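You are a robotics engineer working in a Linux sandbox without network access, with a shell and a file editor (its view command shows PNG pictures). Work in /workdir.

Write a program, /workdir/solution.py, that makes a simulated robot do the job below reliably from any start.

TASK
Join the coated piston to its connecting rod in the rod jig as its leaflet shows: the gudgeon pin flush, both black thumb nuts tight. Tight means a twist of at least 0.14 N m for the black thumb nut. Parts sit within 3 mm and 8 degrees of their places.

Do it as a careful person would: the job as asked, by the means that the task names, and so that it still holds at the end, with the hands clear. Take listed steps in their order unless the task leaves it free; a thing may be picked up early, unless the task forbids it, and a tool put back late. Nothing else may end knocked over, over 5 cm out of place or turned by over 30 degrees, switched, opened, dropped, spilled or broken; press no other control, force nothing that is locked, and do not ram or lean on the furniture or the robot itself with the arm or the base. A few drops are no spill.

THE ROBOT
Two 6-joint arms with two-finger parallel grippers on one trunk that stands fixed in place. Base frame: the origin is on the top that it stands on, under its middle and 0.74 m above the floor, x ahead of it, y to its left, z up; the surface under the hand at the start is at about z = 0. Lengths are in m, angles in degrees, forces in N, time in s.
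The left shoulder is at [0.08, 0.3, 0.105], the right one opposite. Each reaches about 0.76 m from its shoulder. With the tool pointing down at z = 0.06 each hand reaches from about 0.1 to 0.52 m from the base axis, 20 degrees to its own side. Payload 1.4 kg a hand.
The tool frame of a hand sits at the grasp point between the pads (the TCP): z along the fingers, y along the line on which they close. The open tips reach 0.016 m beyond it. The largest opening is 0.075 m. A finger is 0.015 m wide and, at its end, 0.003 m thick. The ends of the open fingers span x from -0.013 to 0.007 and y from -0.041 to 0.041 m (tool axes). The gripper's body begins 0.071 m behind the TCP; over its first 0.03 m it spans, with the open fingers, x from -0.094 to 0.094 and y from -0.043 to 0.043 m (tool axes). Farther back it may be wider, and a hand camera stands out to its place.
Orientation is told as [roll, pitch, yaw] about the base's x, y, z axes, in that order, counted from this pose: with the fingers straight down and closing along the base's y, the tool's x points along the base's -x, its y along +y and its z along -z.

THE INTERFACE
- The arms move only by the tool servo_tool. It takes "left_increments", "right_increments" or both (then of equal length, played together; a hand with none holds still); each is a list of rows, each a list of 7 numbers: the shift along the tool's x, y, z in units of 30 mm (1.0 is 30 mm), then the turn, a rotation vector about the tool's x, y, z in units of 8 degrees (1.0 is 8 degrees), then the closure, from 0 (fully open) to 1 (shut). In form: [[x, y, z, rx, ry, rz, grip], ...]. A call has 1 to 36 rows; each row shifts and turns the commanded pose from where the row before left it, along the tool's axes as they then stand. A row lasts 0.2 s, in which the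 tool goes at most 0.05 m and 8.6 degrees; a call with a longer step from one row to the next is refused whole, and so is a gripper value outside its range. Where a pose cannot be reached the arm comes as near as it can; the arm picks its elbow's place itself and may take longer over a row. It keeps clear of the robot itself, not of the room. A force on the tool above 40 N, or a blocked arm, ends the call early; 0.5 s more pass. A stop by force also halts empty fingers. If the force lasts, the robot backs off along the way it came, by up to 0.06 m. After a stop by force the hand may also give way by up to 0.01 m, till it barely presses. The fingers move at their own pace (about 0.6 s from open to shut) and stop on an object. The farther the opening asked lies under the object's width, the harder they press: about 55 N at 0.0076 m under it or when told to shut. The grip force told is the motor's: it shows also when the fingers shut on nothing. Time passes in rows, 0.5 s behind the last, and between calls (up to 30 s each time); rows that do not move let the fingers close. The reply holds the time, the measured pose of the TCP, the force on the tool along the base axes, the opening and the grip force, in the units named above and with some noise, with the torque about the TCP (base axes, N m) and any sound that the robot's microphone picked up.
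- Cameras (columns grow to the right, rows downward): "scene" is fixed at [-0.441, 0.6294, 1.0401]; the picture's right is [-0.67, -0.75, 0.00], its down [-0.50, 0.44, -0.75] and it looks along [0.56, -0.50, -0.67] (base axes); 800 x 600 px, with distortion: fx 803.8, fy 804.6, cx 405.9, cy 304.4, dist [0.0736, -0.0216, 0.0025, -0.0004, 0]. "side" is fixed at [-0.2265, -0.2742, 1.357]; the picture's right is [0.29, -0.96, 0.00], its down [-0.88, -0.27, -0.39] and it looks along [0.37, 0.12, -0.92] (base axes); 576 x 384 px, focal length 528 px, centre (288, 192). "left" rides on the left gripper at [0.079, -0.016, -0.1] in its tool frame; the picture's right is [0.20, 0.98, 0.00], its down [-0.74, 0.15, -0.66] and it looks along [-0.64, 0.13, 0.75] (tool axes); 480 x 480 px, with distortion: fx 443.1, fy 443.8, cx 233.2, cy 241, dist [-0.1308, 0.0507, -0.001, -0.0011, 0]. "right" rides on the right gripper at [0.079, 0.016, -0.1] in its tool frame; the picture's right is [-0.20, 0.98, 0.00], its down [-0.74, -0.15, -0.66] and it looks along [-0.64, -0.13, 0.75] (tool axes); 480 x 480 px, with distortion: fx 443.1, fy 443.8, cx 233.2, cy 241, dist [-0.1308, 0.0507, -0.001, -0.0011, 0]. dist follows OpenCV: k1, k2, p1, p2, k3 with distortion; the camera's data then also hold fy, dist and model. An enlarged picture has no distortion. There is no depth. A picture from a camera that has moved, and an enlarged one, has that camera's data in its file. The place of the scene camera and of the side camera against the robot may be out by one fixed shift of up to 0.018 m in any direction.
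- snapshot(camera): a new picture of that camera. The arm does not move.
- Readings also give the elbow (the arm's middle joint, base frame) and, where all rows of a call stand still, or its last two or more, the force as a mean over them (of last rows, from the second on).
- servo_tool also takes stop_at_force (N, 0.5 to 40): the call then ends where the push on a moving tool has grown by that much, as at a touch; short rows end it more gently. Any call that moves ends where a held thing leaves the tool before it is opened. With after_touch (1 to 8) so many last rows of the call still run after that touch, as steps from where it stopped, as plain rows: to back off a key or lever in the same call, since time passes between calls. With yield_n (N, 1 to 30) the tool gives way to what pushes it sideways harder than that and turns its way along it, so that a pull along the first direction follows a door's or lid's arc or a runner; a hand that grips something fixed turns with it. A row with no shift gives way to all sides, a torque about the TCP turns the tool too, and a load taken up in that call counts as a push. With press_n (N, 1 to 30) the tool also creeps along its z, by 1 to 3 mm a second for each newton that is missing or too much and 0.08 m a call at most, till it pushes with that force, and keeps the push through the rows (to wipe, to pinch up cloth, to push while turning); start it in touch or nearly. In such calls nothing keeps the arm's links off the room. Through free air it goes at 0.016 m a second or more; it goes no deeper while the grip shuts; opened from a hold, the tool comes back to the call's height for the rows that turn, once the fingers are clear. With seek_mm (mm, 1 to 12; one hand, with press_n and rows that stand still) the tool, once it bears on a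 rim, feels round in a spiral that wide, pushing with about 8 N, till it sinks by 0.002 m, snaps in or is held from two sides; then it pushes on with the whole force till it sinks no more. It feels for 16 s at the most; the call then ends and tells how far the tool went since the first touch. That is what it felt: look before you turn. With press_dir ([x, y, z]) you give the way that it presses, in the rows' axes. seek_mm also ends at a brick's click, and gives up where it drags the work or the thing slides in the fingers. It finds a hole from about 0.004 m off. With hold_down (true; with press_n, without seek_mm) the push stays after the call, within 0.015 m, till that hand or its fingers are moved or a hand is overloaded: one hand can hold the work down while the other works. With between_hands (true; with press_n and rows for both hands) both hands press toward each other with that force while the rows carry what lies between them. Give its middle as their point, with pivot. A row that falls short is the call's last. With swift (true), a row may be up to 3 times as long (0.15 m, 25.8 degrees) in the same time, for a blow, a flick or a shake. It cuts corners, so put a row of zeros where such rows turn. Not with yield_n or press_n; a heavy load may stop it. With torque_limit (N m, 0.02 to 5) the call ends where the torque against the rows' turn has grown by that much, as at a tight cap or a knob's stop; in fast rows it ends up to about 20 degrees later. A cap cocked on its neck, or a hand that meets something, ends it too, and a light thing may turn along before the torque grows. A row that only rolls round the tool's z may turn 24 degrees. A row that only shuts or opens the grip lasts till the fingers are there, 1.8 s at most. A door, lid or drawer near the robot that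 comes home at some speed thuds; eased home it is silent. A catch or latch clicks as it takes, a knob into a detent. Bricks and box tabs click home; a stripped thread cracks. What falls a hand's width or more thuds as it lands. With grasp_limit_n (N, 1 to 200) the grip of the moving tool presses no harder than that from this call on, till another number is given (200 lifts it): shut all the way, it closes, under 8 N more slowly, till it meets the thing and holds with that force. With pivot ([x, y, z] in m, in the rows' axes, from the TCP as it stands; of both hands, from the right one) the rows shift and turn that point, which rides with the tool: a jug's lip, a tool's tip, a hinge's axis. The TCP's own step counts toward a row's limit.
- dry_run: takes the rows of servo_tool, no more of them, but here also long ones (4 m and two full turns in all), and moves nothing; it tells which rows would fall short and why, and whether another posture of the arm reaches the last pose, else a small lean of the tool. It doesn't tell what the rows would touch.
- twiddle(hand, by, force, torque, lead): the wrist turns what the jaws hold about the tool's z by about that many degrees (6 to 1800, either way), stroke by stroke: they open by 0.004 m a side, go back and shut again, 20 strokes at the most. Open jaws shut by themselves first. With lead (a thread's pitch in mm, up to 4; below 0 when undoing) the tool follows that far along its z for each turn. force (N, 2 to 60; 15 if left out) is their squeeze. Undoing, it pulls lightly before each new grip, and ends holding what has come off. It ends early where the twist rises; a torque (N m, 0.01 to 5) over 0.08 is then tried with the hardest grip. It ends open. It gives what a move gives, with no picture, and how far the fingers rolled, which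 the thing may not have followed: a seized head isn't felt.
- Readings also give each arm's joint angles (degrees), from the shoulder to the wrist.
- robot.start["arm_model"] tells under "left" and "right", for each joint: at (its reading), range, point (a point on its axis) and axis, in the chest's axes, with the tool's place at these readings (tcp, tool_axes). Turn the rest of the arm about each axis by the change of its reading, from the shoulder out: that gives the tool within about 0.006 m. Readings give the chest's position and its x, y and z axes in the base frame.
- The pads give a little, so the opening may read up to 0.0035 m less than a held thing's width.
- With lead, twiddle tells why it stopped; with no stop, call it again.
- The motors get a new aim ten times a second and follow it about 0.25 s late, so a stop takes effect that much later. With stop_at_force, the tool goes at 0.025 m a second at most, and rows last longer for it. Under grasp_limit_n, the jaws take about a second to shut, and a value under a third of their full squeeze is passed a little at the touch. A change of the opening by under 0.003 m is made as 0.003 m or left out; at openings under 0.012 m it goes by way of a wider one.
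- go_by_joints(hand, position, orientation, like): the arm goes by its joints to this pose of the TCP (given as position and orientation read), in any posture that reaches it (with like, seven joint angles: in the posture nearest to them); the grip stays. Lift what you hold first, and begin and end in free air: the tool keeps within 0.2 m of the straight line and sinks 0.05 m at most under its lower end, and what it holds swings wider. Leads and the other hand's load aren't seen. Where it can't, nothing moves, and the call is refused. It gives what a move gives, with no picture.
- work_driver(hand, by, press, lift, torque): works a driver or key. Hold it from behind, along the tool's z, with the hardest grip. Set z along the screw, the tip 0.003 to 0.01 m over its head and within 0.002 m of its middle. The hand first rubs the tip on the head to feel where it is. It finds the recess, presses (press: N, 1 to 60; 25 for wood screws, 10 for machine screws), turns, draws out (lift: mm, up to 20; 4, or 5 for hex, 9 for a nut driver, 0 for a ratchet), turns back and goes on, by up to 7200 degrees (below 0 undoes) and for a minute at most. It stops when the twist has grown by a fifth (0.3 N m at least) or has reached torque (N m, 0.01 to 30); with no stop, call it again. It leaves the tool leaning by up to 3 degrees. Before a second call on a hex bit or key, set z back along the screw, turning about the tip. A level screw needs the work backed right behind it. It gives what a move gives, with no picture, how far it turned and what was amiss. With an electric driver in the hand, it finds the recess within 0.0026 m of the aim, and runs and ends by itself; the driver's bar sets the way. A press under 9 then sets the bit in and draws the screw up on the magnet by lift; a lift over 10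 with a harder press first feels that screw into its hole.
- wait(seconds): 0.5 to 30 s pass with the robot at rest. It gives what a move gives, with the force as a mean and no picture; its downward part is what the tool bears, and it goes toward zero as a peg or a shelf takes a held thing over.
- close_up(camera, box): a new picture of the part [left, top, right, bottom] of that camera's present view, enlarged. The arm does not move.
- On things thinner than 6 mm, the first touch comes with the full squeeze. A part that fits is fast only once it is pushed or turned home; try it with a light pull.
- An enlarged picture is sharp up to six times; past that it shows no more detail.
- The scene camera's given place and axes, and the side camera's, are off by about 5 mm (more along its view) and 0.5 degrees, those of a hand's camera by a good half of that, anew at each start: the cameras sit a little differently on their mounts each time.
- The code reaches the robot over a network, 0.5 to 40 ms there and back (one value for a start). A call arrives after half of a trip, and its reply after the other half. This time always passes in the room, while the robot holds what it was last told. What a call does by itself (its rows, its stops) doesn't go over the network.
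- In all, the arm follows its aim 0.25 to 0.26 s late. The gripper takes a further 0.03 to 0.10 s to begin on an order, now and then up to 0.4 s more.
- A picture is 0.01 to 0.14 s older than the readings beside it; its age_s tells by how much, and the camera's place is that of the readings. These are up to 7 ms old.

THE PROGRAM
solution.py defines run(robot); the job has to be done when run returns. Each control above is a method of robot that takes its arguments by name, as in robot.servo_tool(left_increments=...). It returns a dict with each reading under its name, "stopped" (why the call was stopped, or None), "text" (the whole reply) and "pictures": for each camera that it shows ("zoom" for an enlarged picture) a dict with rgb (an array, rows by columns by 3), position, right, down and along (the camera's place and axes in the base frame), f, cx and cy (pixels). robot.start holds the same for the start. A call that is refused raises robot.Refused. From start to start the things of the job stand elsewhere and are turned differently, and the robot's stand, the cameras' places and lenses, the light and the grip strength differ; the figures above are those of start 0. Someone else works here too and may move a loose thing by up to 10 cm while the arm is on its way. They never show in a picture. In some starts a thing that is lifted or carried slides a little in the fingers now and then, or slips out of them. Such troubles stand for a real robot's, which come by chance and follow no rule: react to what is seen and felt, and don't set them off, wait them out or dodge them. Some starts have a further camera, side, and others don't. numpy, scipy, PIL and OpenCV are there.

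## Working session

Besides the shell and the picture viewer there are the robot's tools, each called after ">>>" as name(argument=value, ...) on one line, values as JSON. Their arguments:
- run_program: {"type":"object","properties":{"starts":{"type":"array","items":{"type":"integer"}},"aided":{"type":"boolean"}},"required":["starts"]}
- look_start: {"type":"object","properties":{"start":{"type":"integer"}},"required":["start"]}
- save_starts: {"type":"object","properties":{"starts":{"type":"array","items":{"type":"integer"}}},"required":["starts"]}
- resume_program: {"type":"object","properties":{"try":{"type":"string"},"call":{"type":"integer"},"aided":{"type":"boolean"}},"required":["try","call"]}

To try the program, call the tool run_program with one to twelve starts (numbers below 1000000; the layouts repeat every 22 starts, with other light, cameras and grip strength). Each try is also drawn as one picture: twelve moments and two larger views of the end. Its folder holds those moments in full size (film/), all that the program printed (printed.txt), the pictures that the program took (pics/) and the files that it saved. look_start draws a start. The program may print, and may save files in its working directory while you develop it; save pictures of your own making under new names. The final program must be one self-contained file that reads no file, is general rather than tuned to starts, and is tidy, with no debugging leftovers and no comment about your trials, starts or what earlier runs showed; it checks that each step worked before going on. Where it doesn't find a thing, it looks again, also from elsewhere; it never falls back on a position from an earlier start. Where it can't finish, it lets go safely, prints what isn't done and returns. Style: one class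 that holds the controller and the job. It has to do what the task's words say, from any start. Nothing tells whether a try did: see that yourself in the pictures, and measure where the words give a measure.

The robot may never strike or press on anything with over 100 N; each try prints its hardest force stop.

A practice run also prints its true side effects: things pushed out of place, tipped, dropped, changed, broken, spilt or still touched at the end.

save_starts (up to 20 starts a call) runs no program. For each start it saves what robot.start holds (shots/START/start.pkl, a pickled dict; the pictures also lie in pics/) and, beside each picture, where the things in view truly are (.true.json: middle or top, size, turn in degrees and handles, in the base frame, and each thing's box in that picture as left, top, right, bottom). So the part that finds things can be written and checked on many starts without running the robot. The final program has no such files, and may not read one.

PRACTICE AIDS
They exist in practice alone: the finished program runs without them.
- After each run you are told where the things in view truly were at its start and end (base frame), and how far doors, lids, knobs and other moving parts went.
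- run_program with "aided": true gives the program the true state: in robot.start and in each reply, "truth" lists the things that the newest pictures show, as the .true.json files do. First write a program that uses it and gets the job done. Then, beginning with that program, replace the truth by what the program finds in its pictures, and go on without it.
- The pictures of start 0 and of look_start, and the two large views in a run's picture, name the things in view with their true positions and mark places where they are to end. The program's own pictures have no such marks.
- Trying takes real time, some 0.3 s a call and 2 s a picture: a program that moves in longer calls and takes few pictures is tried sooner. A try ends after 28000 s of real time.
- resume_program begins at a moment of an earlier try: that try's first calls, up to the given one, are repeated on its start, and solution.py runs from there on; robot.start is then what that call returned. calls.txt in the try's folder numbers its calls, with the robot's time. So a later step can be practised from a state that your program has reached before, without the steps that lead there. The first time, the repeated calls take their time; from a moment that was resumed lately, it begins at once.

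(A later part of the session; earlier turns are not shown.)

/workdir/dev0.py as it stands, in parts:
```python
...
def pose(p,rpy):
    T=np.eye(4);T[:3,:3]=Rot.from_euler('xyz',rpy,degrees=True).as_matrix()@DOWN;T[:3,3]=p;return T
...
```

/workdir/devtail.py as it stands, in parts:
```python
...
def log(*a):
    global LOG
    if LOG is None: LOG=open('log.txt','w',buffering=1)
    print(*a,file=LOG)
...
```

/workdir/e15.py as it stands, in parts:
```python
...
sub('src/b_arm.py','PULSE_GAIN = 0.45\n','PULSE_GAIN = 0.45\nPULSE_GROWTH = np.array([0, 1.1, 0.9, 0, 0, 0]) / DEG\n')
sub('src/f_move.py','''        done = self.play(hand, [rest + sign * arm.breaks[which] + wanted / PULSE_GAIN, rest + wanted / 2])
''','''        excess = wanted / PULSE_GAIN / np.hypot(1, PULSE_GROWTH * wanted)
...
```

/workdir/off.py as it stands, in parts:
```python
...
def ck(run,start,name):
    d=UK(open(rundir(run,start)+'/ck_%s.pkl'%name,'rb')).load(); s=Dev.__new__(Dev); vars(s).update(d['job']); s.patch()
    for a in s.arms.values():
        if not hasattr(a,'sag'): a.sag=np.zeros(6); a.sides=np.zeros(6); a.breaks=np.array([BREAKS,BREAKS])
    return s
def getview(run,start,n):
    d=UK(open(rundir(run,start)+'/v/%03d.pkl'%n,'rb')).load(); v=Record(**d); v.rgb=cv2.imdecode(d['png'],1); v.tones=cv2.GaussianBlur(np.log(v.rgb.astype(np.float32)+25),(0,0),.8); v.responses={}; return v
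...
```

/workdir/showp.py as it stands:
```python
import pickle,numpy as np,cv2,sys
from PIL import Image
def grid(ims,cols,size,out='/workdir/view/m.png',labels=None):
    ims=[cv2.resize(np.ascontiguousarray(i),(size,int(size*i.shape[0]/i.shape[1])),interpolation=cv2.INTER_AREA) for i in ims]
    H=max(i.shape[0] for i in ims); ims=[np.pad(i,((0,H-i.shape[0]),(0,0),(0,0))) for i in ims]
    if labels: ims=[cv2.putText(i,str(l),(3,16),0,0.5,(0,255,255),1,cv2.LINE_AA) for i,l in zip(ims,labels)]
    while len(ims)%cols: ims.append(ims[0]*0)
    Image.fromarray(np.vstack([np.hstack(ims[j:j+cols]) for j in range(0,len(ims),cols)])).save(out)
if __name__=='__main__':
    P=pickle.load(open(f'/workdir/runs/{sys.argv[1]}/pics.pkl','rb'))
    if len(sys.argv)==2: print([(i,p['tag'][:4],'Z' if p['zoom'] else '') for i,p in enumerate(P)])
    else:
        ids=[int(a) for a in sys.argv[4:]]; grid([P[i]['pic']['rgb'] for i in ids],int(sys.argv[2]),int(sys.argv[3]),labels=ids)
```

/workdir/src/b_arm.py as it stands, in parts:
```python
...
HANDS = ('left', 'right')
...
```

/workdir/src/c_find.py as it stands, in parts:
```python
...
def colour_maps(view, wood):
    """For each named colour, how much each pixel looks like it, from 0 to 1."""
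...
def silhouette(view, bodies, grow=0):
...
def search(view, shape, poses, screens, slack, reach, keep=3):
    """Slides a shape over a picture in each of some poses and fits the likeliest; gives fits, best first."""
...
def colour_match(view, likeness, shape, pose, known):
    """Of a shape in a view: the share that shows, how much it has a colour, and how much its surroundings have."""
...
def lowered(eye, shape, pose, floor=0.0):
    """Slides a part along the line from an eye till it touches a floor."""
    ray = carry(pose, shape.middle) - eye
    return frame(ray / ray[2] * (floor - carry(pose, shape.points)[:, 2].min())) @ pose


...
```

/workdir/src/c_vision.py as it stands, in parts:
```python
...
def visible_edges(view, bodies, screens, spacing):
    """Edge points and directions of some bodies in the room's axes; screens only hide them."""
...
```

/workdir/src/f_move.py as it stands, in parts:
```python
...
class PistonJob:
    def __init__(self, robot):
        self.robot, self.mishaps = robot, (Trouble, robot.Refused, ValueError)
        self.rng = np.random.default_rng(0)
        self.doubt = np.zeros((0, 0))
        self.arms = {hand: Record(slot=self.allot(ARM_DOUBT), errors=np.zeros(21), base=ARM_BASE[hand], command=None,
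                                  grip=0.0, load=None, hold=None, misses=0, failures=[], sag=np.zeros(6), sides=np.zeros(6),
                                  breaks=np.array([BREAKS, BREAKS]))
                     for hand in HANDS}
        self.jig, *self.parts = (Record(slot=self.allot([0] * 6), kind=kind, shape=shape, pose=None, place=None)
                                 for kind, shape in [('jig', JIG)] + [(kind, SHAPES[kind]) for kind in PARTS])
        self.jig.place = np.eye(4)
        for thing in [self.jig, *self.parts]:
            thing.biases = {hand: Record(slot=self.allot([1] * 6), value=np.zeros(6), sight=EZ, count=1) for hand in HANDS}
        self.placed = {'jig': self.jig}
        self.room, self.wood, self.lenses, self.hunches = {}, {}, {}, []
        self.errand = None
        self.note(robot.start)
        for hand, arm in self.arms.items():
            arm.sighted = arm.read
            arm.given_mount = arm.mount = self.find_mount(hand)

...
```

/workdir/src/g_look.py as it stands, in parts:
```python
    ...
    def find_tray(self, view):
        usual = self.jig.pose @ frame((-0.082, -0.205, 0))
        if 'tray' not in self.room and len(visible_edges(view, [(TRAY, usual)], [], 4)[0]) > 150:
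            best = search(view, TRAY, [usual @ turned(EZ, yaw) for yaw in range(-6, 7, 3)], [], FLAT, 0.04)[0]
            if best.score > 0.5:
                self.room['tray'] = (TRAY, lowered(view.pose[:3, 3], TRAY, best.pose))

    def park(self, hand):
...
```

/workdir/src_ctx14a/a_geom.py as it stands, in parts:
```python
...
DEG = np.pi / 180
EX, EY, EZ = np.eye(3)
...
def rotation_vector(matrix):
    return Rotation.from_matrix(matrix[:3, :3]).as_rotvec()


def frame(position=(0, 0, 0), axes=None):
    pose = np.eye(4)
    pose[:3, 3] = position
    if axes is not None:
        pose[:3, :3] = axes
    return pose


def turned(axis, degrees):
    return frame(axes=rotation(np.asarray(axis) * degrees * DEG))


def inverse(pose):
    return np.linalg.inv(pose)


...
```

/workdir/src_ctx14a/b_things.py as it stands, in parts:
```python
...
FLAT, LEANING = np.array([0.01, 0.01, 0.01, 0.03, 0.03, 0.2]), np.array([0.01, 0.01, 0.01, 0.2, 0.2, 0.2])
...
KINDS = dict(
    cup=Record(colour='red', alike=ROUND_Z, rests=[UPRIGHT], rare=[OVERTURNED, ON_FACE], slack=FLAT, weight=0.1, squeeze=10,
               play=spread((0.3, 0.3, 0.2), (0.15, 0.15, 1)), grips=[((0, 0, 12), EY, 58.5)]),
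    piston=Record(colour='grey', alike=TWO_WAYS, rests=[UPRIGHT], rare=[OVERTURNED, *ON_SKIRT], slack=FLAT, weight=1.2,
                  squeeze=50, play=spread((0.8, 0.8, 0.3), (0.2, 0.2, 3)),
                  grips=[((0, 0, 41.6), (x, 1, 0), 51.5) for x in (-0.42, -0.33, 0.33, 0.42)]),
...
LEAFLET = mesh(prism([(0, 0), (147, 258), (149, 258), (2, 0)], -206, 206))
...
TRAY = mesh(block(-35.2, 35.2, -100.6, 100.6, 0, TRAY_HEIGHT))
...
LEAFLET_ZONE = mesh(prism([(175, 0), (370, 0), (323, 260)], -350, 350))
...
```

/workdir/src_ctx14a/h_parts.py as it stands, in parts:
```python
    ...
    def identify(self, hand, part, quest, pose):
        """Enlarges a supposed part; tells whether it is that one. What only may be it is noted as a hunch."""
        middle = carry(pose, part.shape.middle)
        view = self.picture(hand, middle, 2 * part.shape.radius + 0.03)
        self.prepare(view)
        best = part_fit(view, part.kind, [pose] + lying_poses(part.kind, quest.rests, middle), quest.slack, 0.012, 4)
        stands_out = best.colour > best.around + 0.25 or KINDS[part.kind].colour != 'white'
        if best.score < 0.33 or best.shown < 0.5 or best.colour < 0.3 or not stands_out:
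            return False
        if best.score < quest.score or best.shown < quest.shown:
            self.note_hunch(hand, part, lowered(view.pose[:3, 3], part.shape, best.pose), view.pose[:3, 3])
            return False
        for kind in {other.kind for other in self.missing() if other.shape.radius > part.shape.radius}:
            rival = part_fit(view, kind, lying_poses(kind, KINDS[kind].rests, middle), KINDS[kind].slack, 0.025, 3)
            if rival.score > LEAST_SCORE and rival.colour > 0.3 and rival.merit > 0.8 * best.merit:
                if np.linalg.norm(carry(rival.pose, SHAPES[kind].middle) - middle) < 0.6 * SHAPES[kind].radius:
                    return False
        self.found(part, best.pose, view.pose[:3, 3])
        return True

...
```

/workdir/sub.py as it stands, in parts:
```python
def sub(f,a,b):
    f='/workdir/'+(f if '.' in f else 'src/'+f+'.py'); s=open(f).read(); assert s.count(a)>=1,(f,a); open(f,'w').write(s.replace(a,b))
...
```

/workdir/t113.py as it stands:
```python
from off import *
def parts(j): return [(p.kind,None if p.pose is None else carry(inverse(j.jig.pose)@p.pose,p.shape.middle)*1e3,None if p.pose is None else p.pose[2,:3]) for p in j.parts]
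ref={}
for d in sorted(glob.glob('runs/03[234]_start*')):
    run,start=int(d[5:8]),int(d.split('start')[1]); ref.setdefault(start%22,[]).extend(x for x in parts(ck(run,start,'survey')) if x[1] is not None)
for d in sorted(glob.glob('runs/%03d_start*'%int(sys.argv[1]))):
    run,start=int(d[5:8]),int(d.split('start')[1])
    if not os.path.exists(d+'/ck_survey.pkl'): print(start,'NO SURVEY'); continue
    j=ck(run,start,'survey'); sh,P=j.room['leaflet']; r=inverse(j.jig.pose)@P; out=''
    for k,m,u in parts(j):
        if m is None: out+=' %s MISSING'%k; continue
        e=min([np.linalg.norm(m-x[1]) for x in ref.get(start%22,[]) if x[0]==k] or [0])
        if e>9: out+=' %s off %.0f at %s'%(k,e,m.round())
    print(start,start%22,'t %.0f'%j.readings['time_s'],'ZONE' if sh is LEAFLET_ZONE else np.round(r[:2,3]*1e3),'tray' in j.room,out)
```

```bash
cd /workdir; python t113.py 36; grep -h "ident" runs/036_start1028/log.txt | cut -c1-130; grep -h "ident.*False" runs/036_start10{13,14,15,17,19,20,22,23,26,29,31}/log.txt | awk '$7>0.44' | cut -c1-130
```

```text
  ident shell True 0.5 #9 score 0.75 shown 0.79 colour 0.95 around 0.00 [ 467.31 -282.39    0.64]
  ident shell False 0.5 #10 score 0.39 shown 1.00 colour 0.81 around 0.05 [ 269.66 -290.06   21.68]
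  ident shell False 0.5 #11 score 0.39 shown 1.00 colour 0.83 around 0.04 [ 269.62 -290.44   21.17]
  ident cap True 0.5 #12 score 0.70 shown 0.75 colour 0.66 around 0.08 [ 369.59 -136.74   -0.49]
  ident nut False 0.5 #14 score 0.22 shown 1.00 colour 0.47 around 0.51 [311.58 -84.01  -2.7 ]
  ident nut False 0.5 #15 score 0.22 shown 1.00 colour 0.45 around 0.49 [311.66 -83.94  -2.48]
  ident shell False 0.5 #17 score 0.38 shown 1.00 colour 0.84 around 0.07 [ 268.4  -288.73   24.08]
  ident shell False 0.5 #18 score 0.37 shown 1.00 colour 0.86 around 0.06 [ 268.33 -288.79   23.69]
  ident nut True 0.5 #19 score 0.73 shown 1.00 colour 0.70 around 0.05 [ 241.44 -173.39    0.54]
  ident nut True 0.5 #20 score 0.78 shown 1.00 colour 0.52 around 0.03 [ 457.33 -443.59    0.68]
  ident shell False 0.5 #22 score 0.38 shown 1.00 colour 0.81 around 0.07 [ 270.13 -288.97   16.53]
  ident rod True 0.5 #24 score 0.63 shown 0.98 colour 0.71 around 0.00 [385.49 -45.68   7.17]
  ident cup True 0.5 #26 score 0.63 shown 0.73 colour 0.59 around 0.00 [188.6  -40.65   2.56]
  ident pin False 0.5 #28 score 0.24 shown 1.00 colour 0.49 around 0.25 [598.62   0.02   9.7 ]
  ident pin False 0.5 #32 score 0.25 shown 1.00 colour 0.97 around 0.43 [571.44  18.27   6.02]
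  ident piston True 0.5 #34 score 0.65 shown 0.87 colour 0.99 around 0.00 [321.37 -72.68  -0.93]
  ident shell True 0.5 #35 score 0.65 shown 1.00 colour 0.96 around 0.00 [ 269.37 -289.6    18.27]
  ident spool False 0.5 #39 score 0.15 shown 0.77 colour 0.78 around 0.19 [554.9   -6.98  14.12]
  ident pin False 0.5 #40 score 0.21 shown 0.67 colour 0.98 around 0.48 [566.66 -11.1   13.76]
  ident pin False 0.5 #43 score 0.60 shown 1.00 colour 0.20 around 0.00 [ 300.76 -512.66    9.91]
  ident pin False 0.5 #44 score 0.60 shown 1.00 colour 0.18 around 0.00 [ 299.7  -512.64   12.99]
  ident spool True 0.5 #46 score 0.76 shown 0.98 colour 0.83 around 0.00 [ 160.09 -416.67   16.16]
  ident pin False 0.5 #59 score 0.42 shown 1.00 colour 0.97 around 0.37 [573.09  -2.35   4.27]
  ident pin False 0.5 #61 score 0.24 shown 0.93 colour 0.98 around 0.41 [611.74   8.23   2.53]
  ident pin False 0.45 #63 score 0.29 shown 0.58 colour 0.97 around 0.22 [555.79 -13.55   4.14]
  ident pin True 0.5 #73 score 0.68 shown 1.00 colour 0.45 around 0.00 [ 297.49 -514.31   13.42]
  ident nut False 0.5 #15 score 0.77 shown 1.00 colour 0.25 around 0.16 [ 383.78 -123.88   -0.71]
  ident cup False 0.5 #20 score 0.71 shown 0.67 colour 0.74 around 0.00 [113.78 103.45   0.59]
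  ident cup False 0.5 #21 score 0.71 shown 0.67 colour 0.73 around 0.00 [113.73 103.4    0.26]
  ident piston False 0.5 #21 score 0.59 shown 0.68 colour 0.99 around 0.00 [240.48 -44.05  -2.77]
  ident piston False 0.5 #27 score 0.71 shown 0.62 colour 0.99 around 0.00 [242.83 -46.73   0.37]
  ident piston False 0.5 #28 score 0.71 shown 0.62 colour 0.99 around 0.00 [242.81 -46.71   0.35]
  ident spool False 0.5 #8 score 0.71 shown 1.00 colour 0.37 around 0.19 [ 136.88 -431.9    14.52]
  ident spool False 0.5 #30 score 0.74 shown 1.00 colour 0.62 around 0.48 [ 135.12 -429.95   15.68]
  ident spool False 0.5 #31 score 0.74 shown 1.00 colour 0.63 around 0.48 [ 135.12 -429.93   15.68]
  ident nut False 0.5 #13 score 0.79 shown 0.82 colour 0.22 around 0.01 [ 130.39 -148.      0.05]
  ident pin False 0.5 #28 score 0.50 shown 1.00 colour 0.75 around 0.00 [ 216.58 -173.57    2.69]
  ident pin False 0.5 #11 score 0.51 shown 1.00 colour 0.29 around 0.04 [224.82 -33.99  13.47]
  ident pin False 0.5 #12 score 0.60 shown 1.00 colour 0.29 around 0.04 [224.62 -33.63  14.13]Traceback (most recent call last):
  File "/workdir/t113.py", line 14, in <module>
    print(start,start%22,'t %.0f'%j.readings['time_s'],'ZONE' if sh is LEAFLET_ZONE else np.round(r[:2,3]*1e3),'tray' in j.room,out)
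                                  ^^^^^^^^^^
AttributeError: 'Dev' object has no attribute 'readings'
```

```bash
cd /workdir && sed -i "s/'t %.0f'%j.readings\['time_s'\],//" t113.py && python t113.py 36; cat > t114.py <<'E'
import glob,re,numpy as np
R=[]
for f in sorted(glob.glob('runs/0[23][0-9]_start*/log.txt')):
    if int(f[5:8])<26: continue
    L=[]
    for l in open(f):
        if l.startswith('CHECKPOINT survey'): break
        m=re.match(r'\s+ident (\w+) (True|False).*#(\d+) score ([\d.]+) shown ([\d.]+) colour ([\d.]+) around ([\d.]+) \[(.*)\]',l)
        if m: L.append((m[1],m[2]=='True',int(m[3]),*map(float,m.groups()[3:7]),np.array(list(map(float,m[8].split())))))
    for k,ok,n,s,sh,c,a,p in L:
        if not ok:
            true=any(o and kk==k and np.linalg.norm(pp[:2]-p[:2])<25 for kk,o,_,_,_,_,_,pp in L)
            other=[kk for kk,o,_,_,_,_,_,pp in L if o and kk!=k and np.linalg.norm(pp[:2]-p[:2])<40]
            R.append((k,true,s,sh,c,a,f[5:-8],n,other,p))
print(len(R))
for r in sorted(R,key=lambda r:(r[1],r[0],-r[2])):
    k,true,s,sh,c,a=r[:6]
    low=c<.3 or (k=='spool' and c<=a+.25)
    if s>=.45 and (low or not true): print(k,true,'s %.2f sh %.2f c %.2f a %.2f'%r[2:6],*r[6:9],'' if true else r[9])
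E
python t114.py
```

```text
1013 1 [181.  56.] False 
1014 2 [189.  51.] False 
1015 3 [204.  15.] False 
1017 5 [158. -75.] True 
1019 7 [199.   6.] True 
1020 8 [193.  -2.] True 
1022 10 [190.  46.] True 
1023 11 [193.  26.] False 
1026 14 [191.  24.] False 
1028 16 [211. -15.] True  cup off 10 at [-163.  174.    7.]
1029 17 [201. -31.] False 
1031 19 [174.  30.] False 
306
cap False s 0.73 sh 1.00 c 0.76 a 0.59 026_start5 9 [] [ 168.17 -317.7    -1.54]
cap False s 0.45 sh 1.00 c 0.39 a 0.08 028_start5 9 [] [ 287.74 -212.16    4.78]
cup True s 0.73 sh 1.00 c 0.28 a 0.00 033_start26 30 [] 
nut True s 0.81 sh 0.84 c 0.17 a 0.02 028_start7 14 [] 
nut True s 0.80 sh 0.91 c 0.17 a 0.03 029_start7 15 [] 
nut True s 0.80 sh 0.78 c 0.17 a 0.03 030_start7 14 [] 
nut True s 0.80 sh 0.91 c 0.17 a 0.02 031_start7 14 [] 
nut True s 0.80 sh 0.90 c 0.17 a 0.03 031_start7 15 [] 
nut True s 0.80 sh 1.00 c 0.17 a 0.03 032_start38 10 [] 
nut True s 0.80 sh 1.00 c 0.17 a 0.04 032_start38 11 [] 
nut True s 0.79 sh 1.00 c 0.15 a 0.05 029_start16 14 [] 
nut True s 0.79 sh 0.82 c 0.22 a 0.01 036_start1020 13 [] 
nut True s 0.78 sh 1.00 c 0.24 a 0.06 029_start0 12 [] 
nut True s 0.78 sh 1.00 c 0.15 a 0.06 029_start16 13 [] 
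nut True s 0.78 sh 1.00 c 0.26 a 0.03 032_start30 13 [] 
nut True s 0.78 sh 1.00 c 0.29 a 0.03 034_start52 12 [] 
nut True s 0.77 sh 1.00 c 0.17 a 0.07 026_start7 8 [] 
nut True s 0.77 sh 1.00 c 0.21 a 0.05 029_start0 11 [] 
nut True s 0.77 sh 1.00 c 0.18 a 0.09 029_start4 7 [] 
nut True s 0.77 sh 1.00 c 0.25 a 0.11 029_start4 8 [] 
nut True s 0.77 sh 1.00 c 0.17 a 0.07 029_start7 8 [] 
nut True s 0.77 sh 1.00 c 0.18 a 0.02 032_start30 14 [] 
nut True s 0.77 sh 1.00 c 0.25 a 0.16 036_start1013 15 [] 
nut True s 0.76 sh 1.00 c 0.17 a 0.07 026_start4 7 [] 
nut True s 0.76 sh 1.00 c 0.17 a 0.06 026_start7 7 [] 
nut True s 0.76 sh 1.00 c 0.20 a 0.04 026_start7 13 [] 
nut True s 0.76 sh 1.00 c 0.17 a 0.07 028_start4 7 [] 
nut True s 0.76 sh 1.00 c 0.16 a 0.01 028_start5 41 [] 
nut True s 0.76 sh 1.00 c 0.17 a 0.06 028_start7 7 [] 
nut True s 0.76 sh 1.00 c 0.18 a 0.08 028_start7 8 [] 
nut True s 0.76 sh 1.00 c 0.17 a 0.06 030_start7 7 [] 
nut True s 0.76 sh 1.00 c 0.17 a 0.07 030_start7 8 [] 
nut True s 0.76 sh 1.00 c 0.17 a 0.07 031_start7 8 [] 
nut True s 0.76 sh 1.00 c 0.16 a 0.01 032_start38 8 [] 
nut True s 0.76 sh 1.00 c 0.16 a 0.04 034_start51 8 [] 
nut True s 0.76 sh 1.00 c 0.16 a 0.04 034_start51 9 [] 
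nut True s 0.75 sh 1.00 c 0.17 a 0.07 031_start7 7 [] 
nut True s 0.75 sh 1.00 c 0.24 a 0.05 034_start44 9 [] 
nut True s 0.74 sh 1.00 c 0.17 a 0.06 029_start7 7 [] 
pin True s 0.66 sh 0.93 c 0.20 a 0.00 028_start3 9 [] 
pin True s 0.66 sh 0.90 c 0.28 a 0.00 032_start25 9 [] 
pin True s 0.60 sh 1.00 c 0.29 a 0.04 036_start1023 12 [] 
pin True s 0.60 sh 1.00 c 0.20 a 0.00 036_start1028 43 [] 
pin True s 0.60 sh 1.00 c 0.18 a 0.00 036_start1028 44 [] 
pin True s 0.58 sh 1.00 c 0.29 a 0.03 033_start33 10 [] 
pin True s 0.51 sh 1.00 c 0.29 a 0.04 036_start1023 11 [] 
spool True s 0.74 sh 1.00 c 0.62 a 0.48 036_start1017 30 [] 
spool True s 0.74 sh 1.00 c 0.63 a 0.48 036_start1017 31 [] 
spool True s 0.71 sh 1.00 c 0.37 a 0.19 036_start1017 8 [] 
spool True s 0.58 sh 0.95 c 0.78 a 0.55 029_start16 11 [] 
```

```bash
cd /workdir && cat > t115.py <<'E'
import glob,re,numpy as np
for f in sorted(glob.glob('runs/0[23][0-9]_start*/log.txt')):
    if int(f[5:8])<27: continue
    post=''
    for l in open(f):
        if l.startswith('CHECKPOINT survey'): post='later'
        m=re.match(r'\s+ident (\w+) (True|False).*#(\d+) score ([\d.]+) shown ([\d.]+) colour ([\d.]+) around ([\d.]+) \[(.*)\]',l)
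        if m:
            s,sh,c,a=map(float,m.groups()[3:7])
            if (m[2]=='True' and a>.15 and s<.65) or (post and m[2]=='False' and s>.5 and c<.3): print(f[5:-8],post,l.strip()[:110])
E
python t115.py; grep -h "^missing" runs/03[234]_start*/log.txt | sort | uniq -c; grep -n "'tray'\|TRAY" src/*.py | cut -c1-170
```

```text
027_start2  ident pin True #6 score 0.60 shown 0.98 colour 0.54 around 0.16 [ 275.16 -221.79   17.19]
028_start5 later ident nut False #518 score 0.71 shown 1.00 colour 0.18 around 0.00 [ 386.78 -482.04   -0.84]
028_start5 later ident nut False #522 score 0.76 shown 1.00 colour 0.11 around 0.00 [ 384.82 -483.75   -2.73]
028_start5 later ident nut False #553 score 0.74 shown 1.00 colour 0.16 around 0.00 [ 383.14 -482.73   -3.64]
028_start5 later ident nut False #554 score 0.74 shown 1.00 colour 0.17 around 0.00 [ 383.13 -482.71   -3.61]
028_start5 later ident nut False #557 score 0.74 shown 1.00 colour 0.21 around 0.00 [ 383.59 -483.62   -4.22]
028_start5 later ident nut False #558 score 0.74 shown 1.00 colour 0.17 around 0.00 [ 383.51 -483.63   -4.04]
028_start5 later ident nut False #562 score 0.74 shown 1.00 colour 0.12 around 0.01 [ 384.7  -481.3    -1.23]
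028_start5 later ident nut False #563 score 0.74 shown 1.00 colour 0.12 around 0.01 [ 384.66 -481.32   -1.61]
028_start5 later ident nut False #576 score 0.72 shown 1.00 colour 0.26 around 0.00 [ 384.02 -483.75   -1.95]
034_start47 later ident pin True 0.5 #280 score 0.50 shown 0.91 colour 0.89 around 0.44 [578.53 116.52  37.86]
034_start51  ident piston True 0.5 #15 score 0.60 shown 0.87 colour 0.99 around 0.20 [96.35 64.31 -3.11]
      1 missing ['pin'] ['furniture', 'leaflet', 'tray'] False
     16 missing [] ['furniture', 'leaflet', 'tray'] True
     19 missing [] ['furniture', 'leaflet'] True
src/b_things.py:258:TRAY_HEIGHT = 7
src/b_things.py:259:TRAY = mesh(block(-35.2, 35.2, -100.6, 100.6, 0, TRAY_HEIGHT))
src/g_look.py:216:        if 'tray' not in self.room and len(visible_edges(view, [(TRAY, usual)], [], 4)[0]) > 150:
src/g_look.py:217:            best = search(view, TRAY, [usual @ turned(EZ, yaw) for yaw in range(-6, 7, 3)], [], FLAT, 0.04)[0]
src/g_look.py:219:                self.room['tray'] = (TRAY, lowered(view.pose[:3, 3], TRAY, best.pose))
src/h_parts.py:23:        for (support, place), height in (((JIG, self.jig.pose), PLATE), (self.room.get('tray', (TRAY, None)), TRAY_HEIGHT)):
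```

```bash
cd /workdir && cat > t116.py <<'E'
from off import *
for d in sorted(glob.glob('runs/03[46]_start*'))[int(sys.argv[1])::2]:
    run,start=int(d[5:8]),int(d.split('start')[1]); j=ck(run,start,'survey'); out=''
    usual = j.jig.pose @ frame((-0.082, -0.205, 0)); k=0
    for n in range(1,40):
        if not os.path.exists(d+'/v/%03d.pkl'%n): break
        v=getview(run,start,n)
        if np.ravel(v.focal)[0]>450 and v.camera in HANDS: continue
        c=len(visible_edges(v, [(TRAY, usual)], [], 4)[0])
        if c>60 and k<5:
            k+=1; best = search(v, TRAY, [usual @ turned(EZ, yaw) for yaw in range(-6, 7, 3)], [], FLAT, 0.04)[0]
            r=inverse(usual)@lowered(v.pose[:3,3],TRAY,best.pose)
            out+=' |%d%s c%d s%.2f %.0f,%.0f'%(n,v.camera[:1],c,best.score,r[0,3]*1e3,r[1,3]*1e3)
    print(start%22,start,'tray' in j.room,out,flush=True)
E
(python t116.py 0 > o1.txt & python t116.py 1 > o2.txt; wait); cat o1.txt o2.txt | sort -n
```

```text
0 44 True  |1s c121 s0.68 9,-22 |3l c84 s0.64 8,-20 |8l c69 s0.67 7,-24 |11l c68 s0.57 4,-26 |21r c94 s0.46 5,-18
1 1013 False  |1s c123 s0.83 3,7 |3s c114 s0.84 3,7 |5s c62 s0.78 3,7 |8l c70 s0.74 2,8 |14l c106 s0.81 2,5
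1 45 False  |1s c153 s0.85 2,6 |3l c69 s0.74 1,8 |10l c149 s0.75 2,6 |19r c91 s0.81 2,6 |20r c84 s0.79 3,6
2 1014 False  |1s c95 s0.67 6,1 |4l c103 s0.80 2,7 |8l c120 s0.72 2,5 |11l c71 s0.63 3,9 |16l c129 s0.69 2,5
3 1015 False  |2s c71 s0.80 3,5 |4l c67 s0.74 3,10 |11l c114 s0.71 2,5 |13l c104 s0.76 3,6 |15l c131 s0.70 3,5
3 47 True  |1s c116 s0.76 2,5 |2s c66 s0.79 10,8 |3s c116 s0.76 2,5 |5s c116 s0.75 2,5 |8l c79 s0.70 2,9
4 48 True  |1s c122 s0.73 3,7 |3l c107 s0.77 2,6 |10l c99 s0.77 2,4 |12l c74 s0.65 2,11 |13l c151 s0.78 2,5
5 1017 True  |1s c161 s0.81 3,7 |3l c69 s0.76 2,8 |7l c119 s0.74 3,5 |12l c127 s0.72 3,5 |24r c87 s0.78 2,6
5 49 True  |1s c127 s0.80 -9,8 |4l c76 s0.78 2,8 |8l c120 s0.74 2,4 |12l c127 s0.72 2,5 |23r c65 s0.59 0,6
7 1019 True  |1s c136 s0.78 2,6 |3l c111 s0.80 2,5 |10l c86 s0.72 2,15 |12l c88 s0.66 5,25 |13l c151 s0.78 2,5
7 51 True  |1s c97 s0.73 -5,31 |2s c72 s0.79 2,6 |4l c78 s0.74 1,5 |10l c73 s0.64 2,11 |11l c103 s0.71 2,6
8 1020 True  |1s c115 s0.73 6,23 |3l c78 s0.74 6,22 |12l c100 s0.75 6,22 |14l c69 s0.72 5,29 |15l c127 s0.80 5,22
8 52 True  |1s c96 s0.77 7,23 |3l c73 s0.77 5,22 |11l c90 s0.62 5,29 |14l c148 s0.73 5,24 |15l c79 s0.72 4,28
9 53 False  |1s c114 s0.76 10,16 |2s c91 s0.76 3,5 |4l c70 s0.76 3,11 |12l c94 s0.69 2,5 |13l c69 s0.69 3,13
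10 1022 True  |1s c136 s0.78 -17,-15 |3l c116 s0.76 -17,-16 |9l c62 s0.56 -15,-12 |10l c71 s0.67 -18,-10 |12l c100 s0.68 -18,-15
10 54 True  |1s c124 s0.76 -18,-19 |3l c68 s0.68 -19,-17 |10l c127 s0.67 -19,-17 |14l c64 s0.68 -19,-11 |28r c166 s0.85 -17,-19
11 1023 False  |1s c125 s0.69 -4,6 |2s c82 s0.83 3,5 |4l c105 s0.74 1,4 |14l c148 s0.77 1,6 |16l c71 s0.64 2,11
11 55 False  |1s c131 s0.71 4,5 |3l c91 s0.74 2,4 |7l c92 s0.75 3,12 |13l c96 s0.70 1,7 |15l c94 s0.74 2,4
12 78 True  |1s c102 s0.76 3,6 |3l c68 s0.76 1,5 |11l c96 s0.78 2,5 |12l c131 s0.79 2,4 |32r c132 s0.85 2,3
14 1026 False  |1s c118 s0.68 2,10 |11l c88 s0.64 2,4 |14l c69 s0.68 1,6
14 80 False  |1s c120 s0.65 3,5 |3l c71 s0.71 2,6 |10l c92 s0.69 2,4 |11l c63 s0.60 1,8 |12l c101 s0.63 1,5
16 1028 True  |1s c84 s0.61 -3,-9 |3s c84 s0.61 -3,-9 |5s c84 s0.64 -3,-9 |8l c65 s0.75 -3,-2 |13l c93 s0.76 -4,-6
17 1029 False  |1s c107 s0.59 6,-0 |2s c102 s0.83 2,6 |3s c116 s0.55 6,-0 |4s c99 s0.83 2,6 |5s c116 s0.65 7,-0
19 1031 False  |1s c125 s0.70 4,4 |3l c71 s0.72 1,5 |12l c94 s0.76 1,6 |14l c137 s0.80 2,5 |21r c87 s0.64 1,5
```

```bash
cd /workdir && cat > t117.py <<'E'
from off import *
for d in sorted(glob.glob('runs/03[46]_start*'))[int(sys.argv[1])::2]:
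    run,start=int(d[5:8]),int(d.split('start')[1]); j=ck(run,start,'survey'); out=''
    sh,L=j.room['leaflet']
    if sh is LEAFLET_ZONE: continue
    rows=[]
    for n in range(1,40):
        if not os.path.exists(d+'/v/%03d.pkl'%n): break
        v=getview(run,start,n)
        if np.ravel(v.focal)[0]>450 or v.camera not in HANDS: continue
        c=len(visible_edges(v, [(LEAFLET, L)], [], 4)[0])
        if c>60: rows.append((c,n,v))
    for c,n,v in sorted(rows,key=lambda r:-r[0])[:3]:
        white = colour_maps(v, j.wood[v.camera])['white']; covered = silhouette(v, v.screens, 4)
        fits = search(v, LEAFLET, [L@frame((x,0,0)) @ turned(EZ, yaw) for yaw in (-2,0,2) for x in (-.012,0,.012)], [], FLAT * [1, 1, 0.1, 0.2, 0.2, 1], 0.025, 6)
        for each in fits: each.shown, each.colour, each.around = colour_match(v, white, LEAFLET, each.pose, covered)
        best=max(fits,key=lambda each: each.score*(each.colour-each.around+.1))
        r=inverse(j.jig.pose)@lowered(v.pose[:3,3],LEAFLET,best.pose)
        out+=' |%d%s c%d s%.2f z%.0f %.0f,%.0f %.1f'%(n,v.camera[:1],c,best.score,best.pose[2,3]*1e3,r[0,3]*1e3,r[1,3]*1e3,rotation_vector(r)[2]/DEG)
    r=inverse(j.jig.pose)@L
    print(start%22,start,'%.0f,%.0f %.1f'%(r[0,3]*1e3,r[1,3]*1e3,rotation_vector(r)[2]/DEG),out,flush=True)
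E
(python t117.py 0 > o1.txt & python t117.py 1 > o2.txt; wait); cat o1.txt o2.txt | sort -n
```

```text
0 44 194,-114 -0.9  |18l c155 s0.87 z10 202,-116 -1.3 |22r c138 s0.88 z4 200,-100 -0.5 |10l c136 s0.80 z3 196,-111 -1.5
1 1013 181,56 2.4  |26l c152 s0.85 z1 178,65 1.9 |16l c107 s0.76 z1 185,57 0.9 |17l c104 s0.83 z3 189,55 1.7
1 45 185,58 2.3  |15l c151 s0.85 z-2 182,65 2.3 |9l c112 s0.78 z2 186,53 2.0 |13l c108 s0.78 z-3 179,52 1.7
2 1014 189,51 1.2  |19l c186 s0.80 z1 190,48 0.8 |22l c148 s0.85 z2 183,53 0.5 |29r c110 s0.83 z4 202,58 1.6
3 1015 204,15 1.0  |13l c98 s0.82 z-0 202,5 0.8 |19r c91 s0.80 z3 214,20 1.0 |15l c90 s0.80 z6 217,5 0.1
4 48 199,19 0.7  |26r c168 s0.81 z-0 191,17 1.2 |17l c119 s0.87 z-8 180,39 0.2 |13l c91 s0.83 z5 207,14 0.7
5 1017 158,-75 -1.2  |10l c157 s0.81 z8 173,-96 -2.1 |35r c131 s0.87 z4 161,-81 -1.2 |28r c130 s0.88 z2 156,-77 -1.8
5 49 157,-85 -1.9  |32r c214 s0.83 z3 157,-82 -1.8 |11l c145 s0.77 z1 148,-72 -4.0 |13l c128 s0.83 z-3 155,-75 -2.3
7 1019 199,6 -1.7  |16l c180 s0.87 z-3 187,15 -1.1 |13l c92 s0.83 z5 199,8 -1.6 |25r c89 s0.82 z5 194,13 -0.9
7 51 197,10 0.2  |35r c183 s0.79 z1 198,2 0.6 |31r c135 s0.88 z1 198,3 0.6 |28r c118 s0.86 z4 222,-1 0.0
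8 1020 193,-2 -0.8  |28r c150 s0.81 z8 201,5 0.2 |14l c111 s0.77 z4 198,-1 -1.0 |15l c107 s0.84 z3 197,-3 -1.3
8 52 193,-2 -0.7  |16l c128 s0.85 z5 196,-2 -0.9 |15l c119 s0.85 z5 197,-1 -1.1 |39r c118 s0.86 z4 197,-1 -0.3
9 53 175,96 2.7  |19l c143 s0.85 z-3 169,99 2.5 |20r c127 s0.77 z8 198,96 3.0 |21r c113 s0.83 z2 188,87 2.9
10 1022 190,46 2.5  |26r c219 s0.90 z0 189,46 2.8 |17l c178 s0.83 z-4 179,57 1.5 |19l c91 s0.78 z4 197,45 2.5
10 54 191,47 2.3  |29r c211 s0.82 z3 189,49 2.7 |21l c119 s0.79 z3 176,51 -0.5 |14l c110 s0.83 z2 185,50 1.2
11 1023 193,26 -0.9  |16l c117 s0.77 z5 204,23 -2.3 |26r c103 s0.86 z3 211,24 -1.9 |14l c87 s0.85 z2 192,22 -1.4
11 55 193,30 -1.2  |29l c179 s0.83 z3 205,15 -2.1 |23r c103 s0.78 z4 196,38 -1.1 |20r c76 s0.79 z2 195,27 -1.9
12 78 205,-30 -0.3  |21l c122 s0.80 z2 191,-21 -1.2 |33r c121 s0.87 z-2 198,-31 -0.1 |38r c110 s0.86 z-2 199,-14 0.1
14 1026 191,24 0.8  |15l c147 s0.84 z3 196,29 -0.0 |13l c113 s0.80 z5 193,14 1.1 |20r c97 s0.83 z5 193,16 0.6
14 80 205,20 -0.7  |11l c112 s0.76 z-0 197,14 -0.7 |16l c107 s0.87 z-0 197,29 -0.7 |21r c90 s0.76 z3 210,31 -0.5
16 1028 211,-15 0.7  |38r c124 s0.89 z-3 193,13 0.4 |27l c107 s0.86 z-15 170,28 -0.6 |29r c92 s0.84 z-8 184,-5 0.2
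17 1029 201,-31 0.7  |19l c162 s0.83 z3 202,-38 0.6 |23l c128 s0.89 z-1 194,-28 0.5 |26r c101 s0.69 z2 209,-29 2.2
19 1031 174,30 -0.9  |18l c211 s0.85 z0 171,33 -1.0 |26r c139 s0.82 z2 170,29 -0.5 |11l c127 s0.79 z5 176,32 -2.0
```

```bash
cd /workdir && cat > e17.py <<'E'
from sub import sub
sub('src/g_look.py','''        usual = self.jig.pose @ frame((-0.082, -0.205, 0))
        if 'tray' not in self.room and len(visible_edges(view, [(TRAY, usual)], [], 4)[0]) > 150:
            best = search(view, TRAY, [usual @ turned(EZ, yaw) for yaw in range(-6, 7, 3)], [], FLAT, 0.04)[0]
            if best.score > 0.5:
                self.room['tray'] = (TRAY, lowered(view.pose[:3, 3], TRAY, best.pose))
''','''        """Looks for the tray beside the jig, in each view that shows more of its outline than those before."""
        usual = self.jig.pose @ frame((-0.08, -0.2, 0))
        shown = len(visible_edges(view, [(TRAY, usual)], [], 4)[0])
        if shown > max(60, self.tray_shown):
            best = search(view, TRAY, [usual @ turned(EZ, yaw) for yaw in range(-6, 7, 3)], [], FLAT, 0.04)[0]
            if best.score > 0.55:
                self.room['tray'], self.tray_shown = (TRAY, lowered(view.pose[:3, 3], TRAY, best.pose)), shown
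''')
sub('src/f_move.py','''self.room, self.wood, self.lenses, self.hunches = {}, {}, {}, []''','''self.room, self.wood, self.lenses, self.hunches, self.tray_shown = {}, {}, {}, [], 0''')
sub('src/h_parts.py','''        stands_out = best.colour > best.around + 0.25 or KINDS[part.kind].colour != 'white'
        if best.score < 0.33 or best.shown < 0.5 or best.colour < 0.3 or not stands_out:
            return False
''','''        clear_cut = best.score > 0.57 and best.colour > best.around + 0.08
        coloured = best.score > 0.33 and best.colour > max(0.3, best.around + 0.15) and best.around < 0.3
        if best.shown < 0.5 or not (clear_cut or coloured):
            return False
''')
E
python e17.py && ./build.sh dev8.py && cat t43.py | head -30; grep -n "def identify" -A8 devtail.py
```

```text
from off import *
solution.LOG=open('/dev/null','w')
for x in sys.argv[1:]:
    run,st=map(int,x.split(':')); j=ck(run,st,'survey'); j.errand=None; out=[]; t0=time.time()
    for a in j.arms.values(): a.read=PARKED.copy()
    if j.room["leaflet"][0] is LEAFLET: j.room["leaflet"]=(LEAFLET_ROOM,j.room["leaflet"][1])
    def pick(p): out.append('%s%s %s%.0f'%(p.part.kind,'' if p.stops[1].step else '~',p.hand[0],p.rating)+''.join('(%.1f)'%(s.room*1e3) for s in p.stops if s.room<ROOMS[0])); j.arms[p.hand].load=None; j.errand=p
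    def put_down(h,pose): q=j.errand.part; q.pose=tipped(q.kind,pose,KINDS[q.kind].rests+KINDS[q.kind].rare,28)
    j.pick=pick; j.put_down=put_down
    for ways in STEPS:
        try: p=j.fetch(ways); q=p.part
        except Trouble as e: out.append('!!'+str(e)); q=(j.loose(ways[0].kind) or [p for p in j.missing() if p.kind==ways[0].kind])[0]
        q.pose=j.seat(ways[0])
        if q.kind=='pin':
          for step in ways:
            stop=j.jig_stop(step,3.5*MM); stop.move,stop.back,stop.gap=stop.move*.032/step.run,0,0
            p=j.open_up(q,pushes(),[stop]); out.append('push '+(p and '%s%.0f'%(p.hand[0],p.rating) or '!!'))
        q.place=ways[0].place; j.placed[ways[0].name]=q
    print(x,', '.join(out),'%.0fs'%(time.time()-t0),flush=True)
98:    def identify(s,camera,part,*a):
99-        FITS.clear(); r=super().identify(camera,part,*a); b=FITS[0]
100-        log('  ident',part.kind,r,a[0].score,'#%d'%Dev.npic,'score %.2f shown %.2f colour %.2f around %.2f'%(b.score,b.shown,b.colour,b.around),b.pose[:3,3]*1e3); return r
101-    def save(s,name):
102-        s.flush(); d={k:v for k,v in vars(s).items() if k not in('robot','readings','last','mishaps')}
103-        PK(open('ck_%s.pkl'%name.replace(' ','_'),'wb')).dump(dict(job=d,n=s.robot.n,npic=Dev.npic)); log('CHECKPOINT',name,'call',s.robot.n,'t',s.readings['time_s'],'cpu %.0f'%time.process_time())
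104-    @classmethod
105-    def load(c,robot,path):
106-        d=UK(open(path,'rb')).load(); s=c.__new__(c); vars(s).update(d['job']); s.robot=Proxy(robot,d['n']); Dev.npic=d['npic']
```

```bash
cd /workdir && sed -i "s/    for a in j.arms.values(): a.read=PARKED.copy()/    for a in j.arms.values(): a.read=PARKED.copy()\n    j.room.setdefault('tray',(TRAY,j.jig.pose@frame((-.08,-.2,0))))/" t43.py && (python t43.py 36:1013 36:1014 36:1015 34:53 32:28 32:35 > o43a.txt 2>&1 & python t43.py 36:1023 36:1026 36:1029 36:1031 33:37 33:40 > o43b.txt 2>&1; wait); cut -c1-200 o43a.txt o43b.txt
```

```text
36:1013 cup r17, piston~ l22, piston r19, rod~ l17, rod l17, pin r19, push l9, push r9, shell r19, spool r22, shell r14, cap l13, nut r18, nut r16 73s
36:1014 cup r17, piston r19, rod~ r17, rod l17, pin r18, push l9, push r9, shell r19, spool r22, shell r11, cap r20, nut r18, nut r18 66s
36:1015 cup r17, piston l14, rod~ l17, rod l17, pin r14, push l9, push r9, shell r19, spool r22, shell r14, cap r19, nut r18, nut r18 52s
34:53 cup r17, piston r18, rod l16, pin r17, push l9, push r9, shell r19, spool r21, shell r14, cap r19, nut r18, nut r17 48s
32:28 cup r17, piston l19, rod l17, pin r18, push l9, push r9, shell r19, spool r21, shell r14, cap r19, nut r17, nut r15 49s
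32:35 cup r17, piston l19, rod~ l18, rod l17, pin r17, push l9, push r9, shell r19, spool r21, shell r13, cap r19, nut r17, nut r14 56s
36:1023 cup r17, piston~ l22, piston r19, rod~ l17, rod l17, pin l19, push l9, push r9, shell r19, spool r20, shell r13, cap r19, nut r18, nut r15 80s
36:1026 spool~ r20, cup r17, piston l16, rod~ l18, rod l17, pin~ r14(1.2), pin r18, push l9, push r9, shell r19, spool r22, shell r14, cap r19, nut r18, nut r17 189s
36:1029 cup r17, piston r19, rod l17, pin l18, push l9, push r9, shell~ r19, shell r19, spool r19, shell r14, cap r19, nut r18, nut r18 74s
36:1031 shell~ r20, cup r17, piston r19, rod~ l18, rod l17, pin r18, push l9, push r9, shell r19, spool r21, shell r14, cap r19, nut r18, nut r18 65s
33:37 cup r17, piston r19, rod~ r16, rod l17, pin r18, push l9, push r9, shell r19, spool r21, shell r14, cap r19, nut r18, nut r17 35s
33:40 cup r17, piston r19, rod~ r16, rod l16, pin r17, push l9, push r9, shell~ l19, shell r19, spool~ r16, spool r22, shell r15, cap r19, nut r18, nut r18 55s
```

```bash
cd /workdir && cp -r src src_ctx14b && tail -3 solution.py
```

```text
@guarded
def run(robot,box):
    j=Dev8(Proxy(robot)); box.append(j); j.run()
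```

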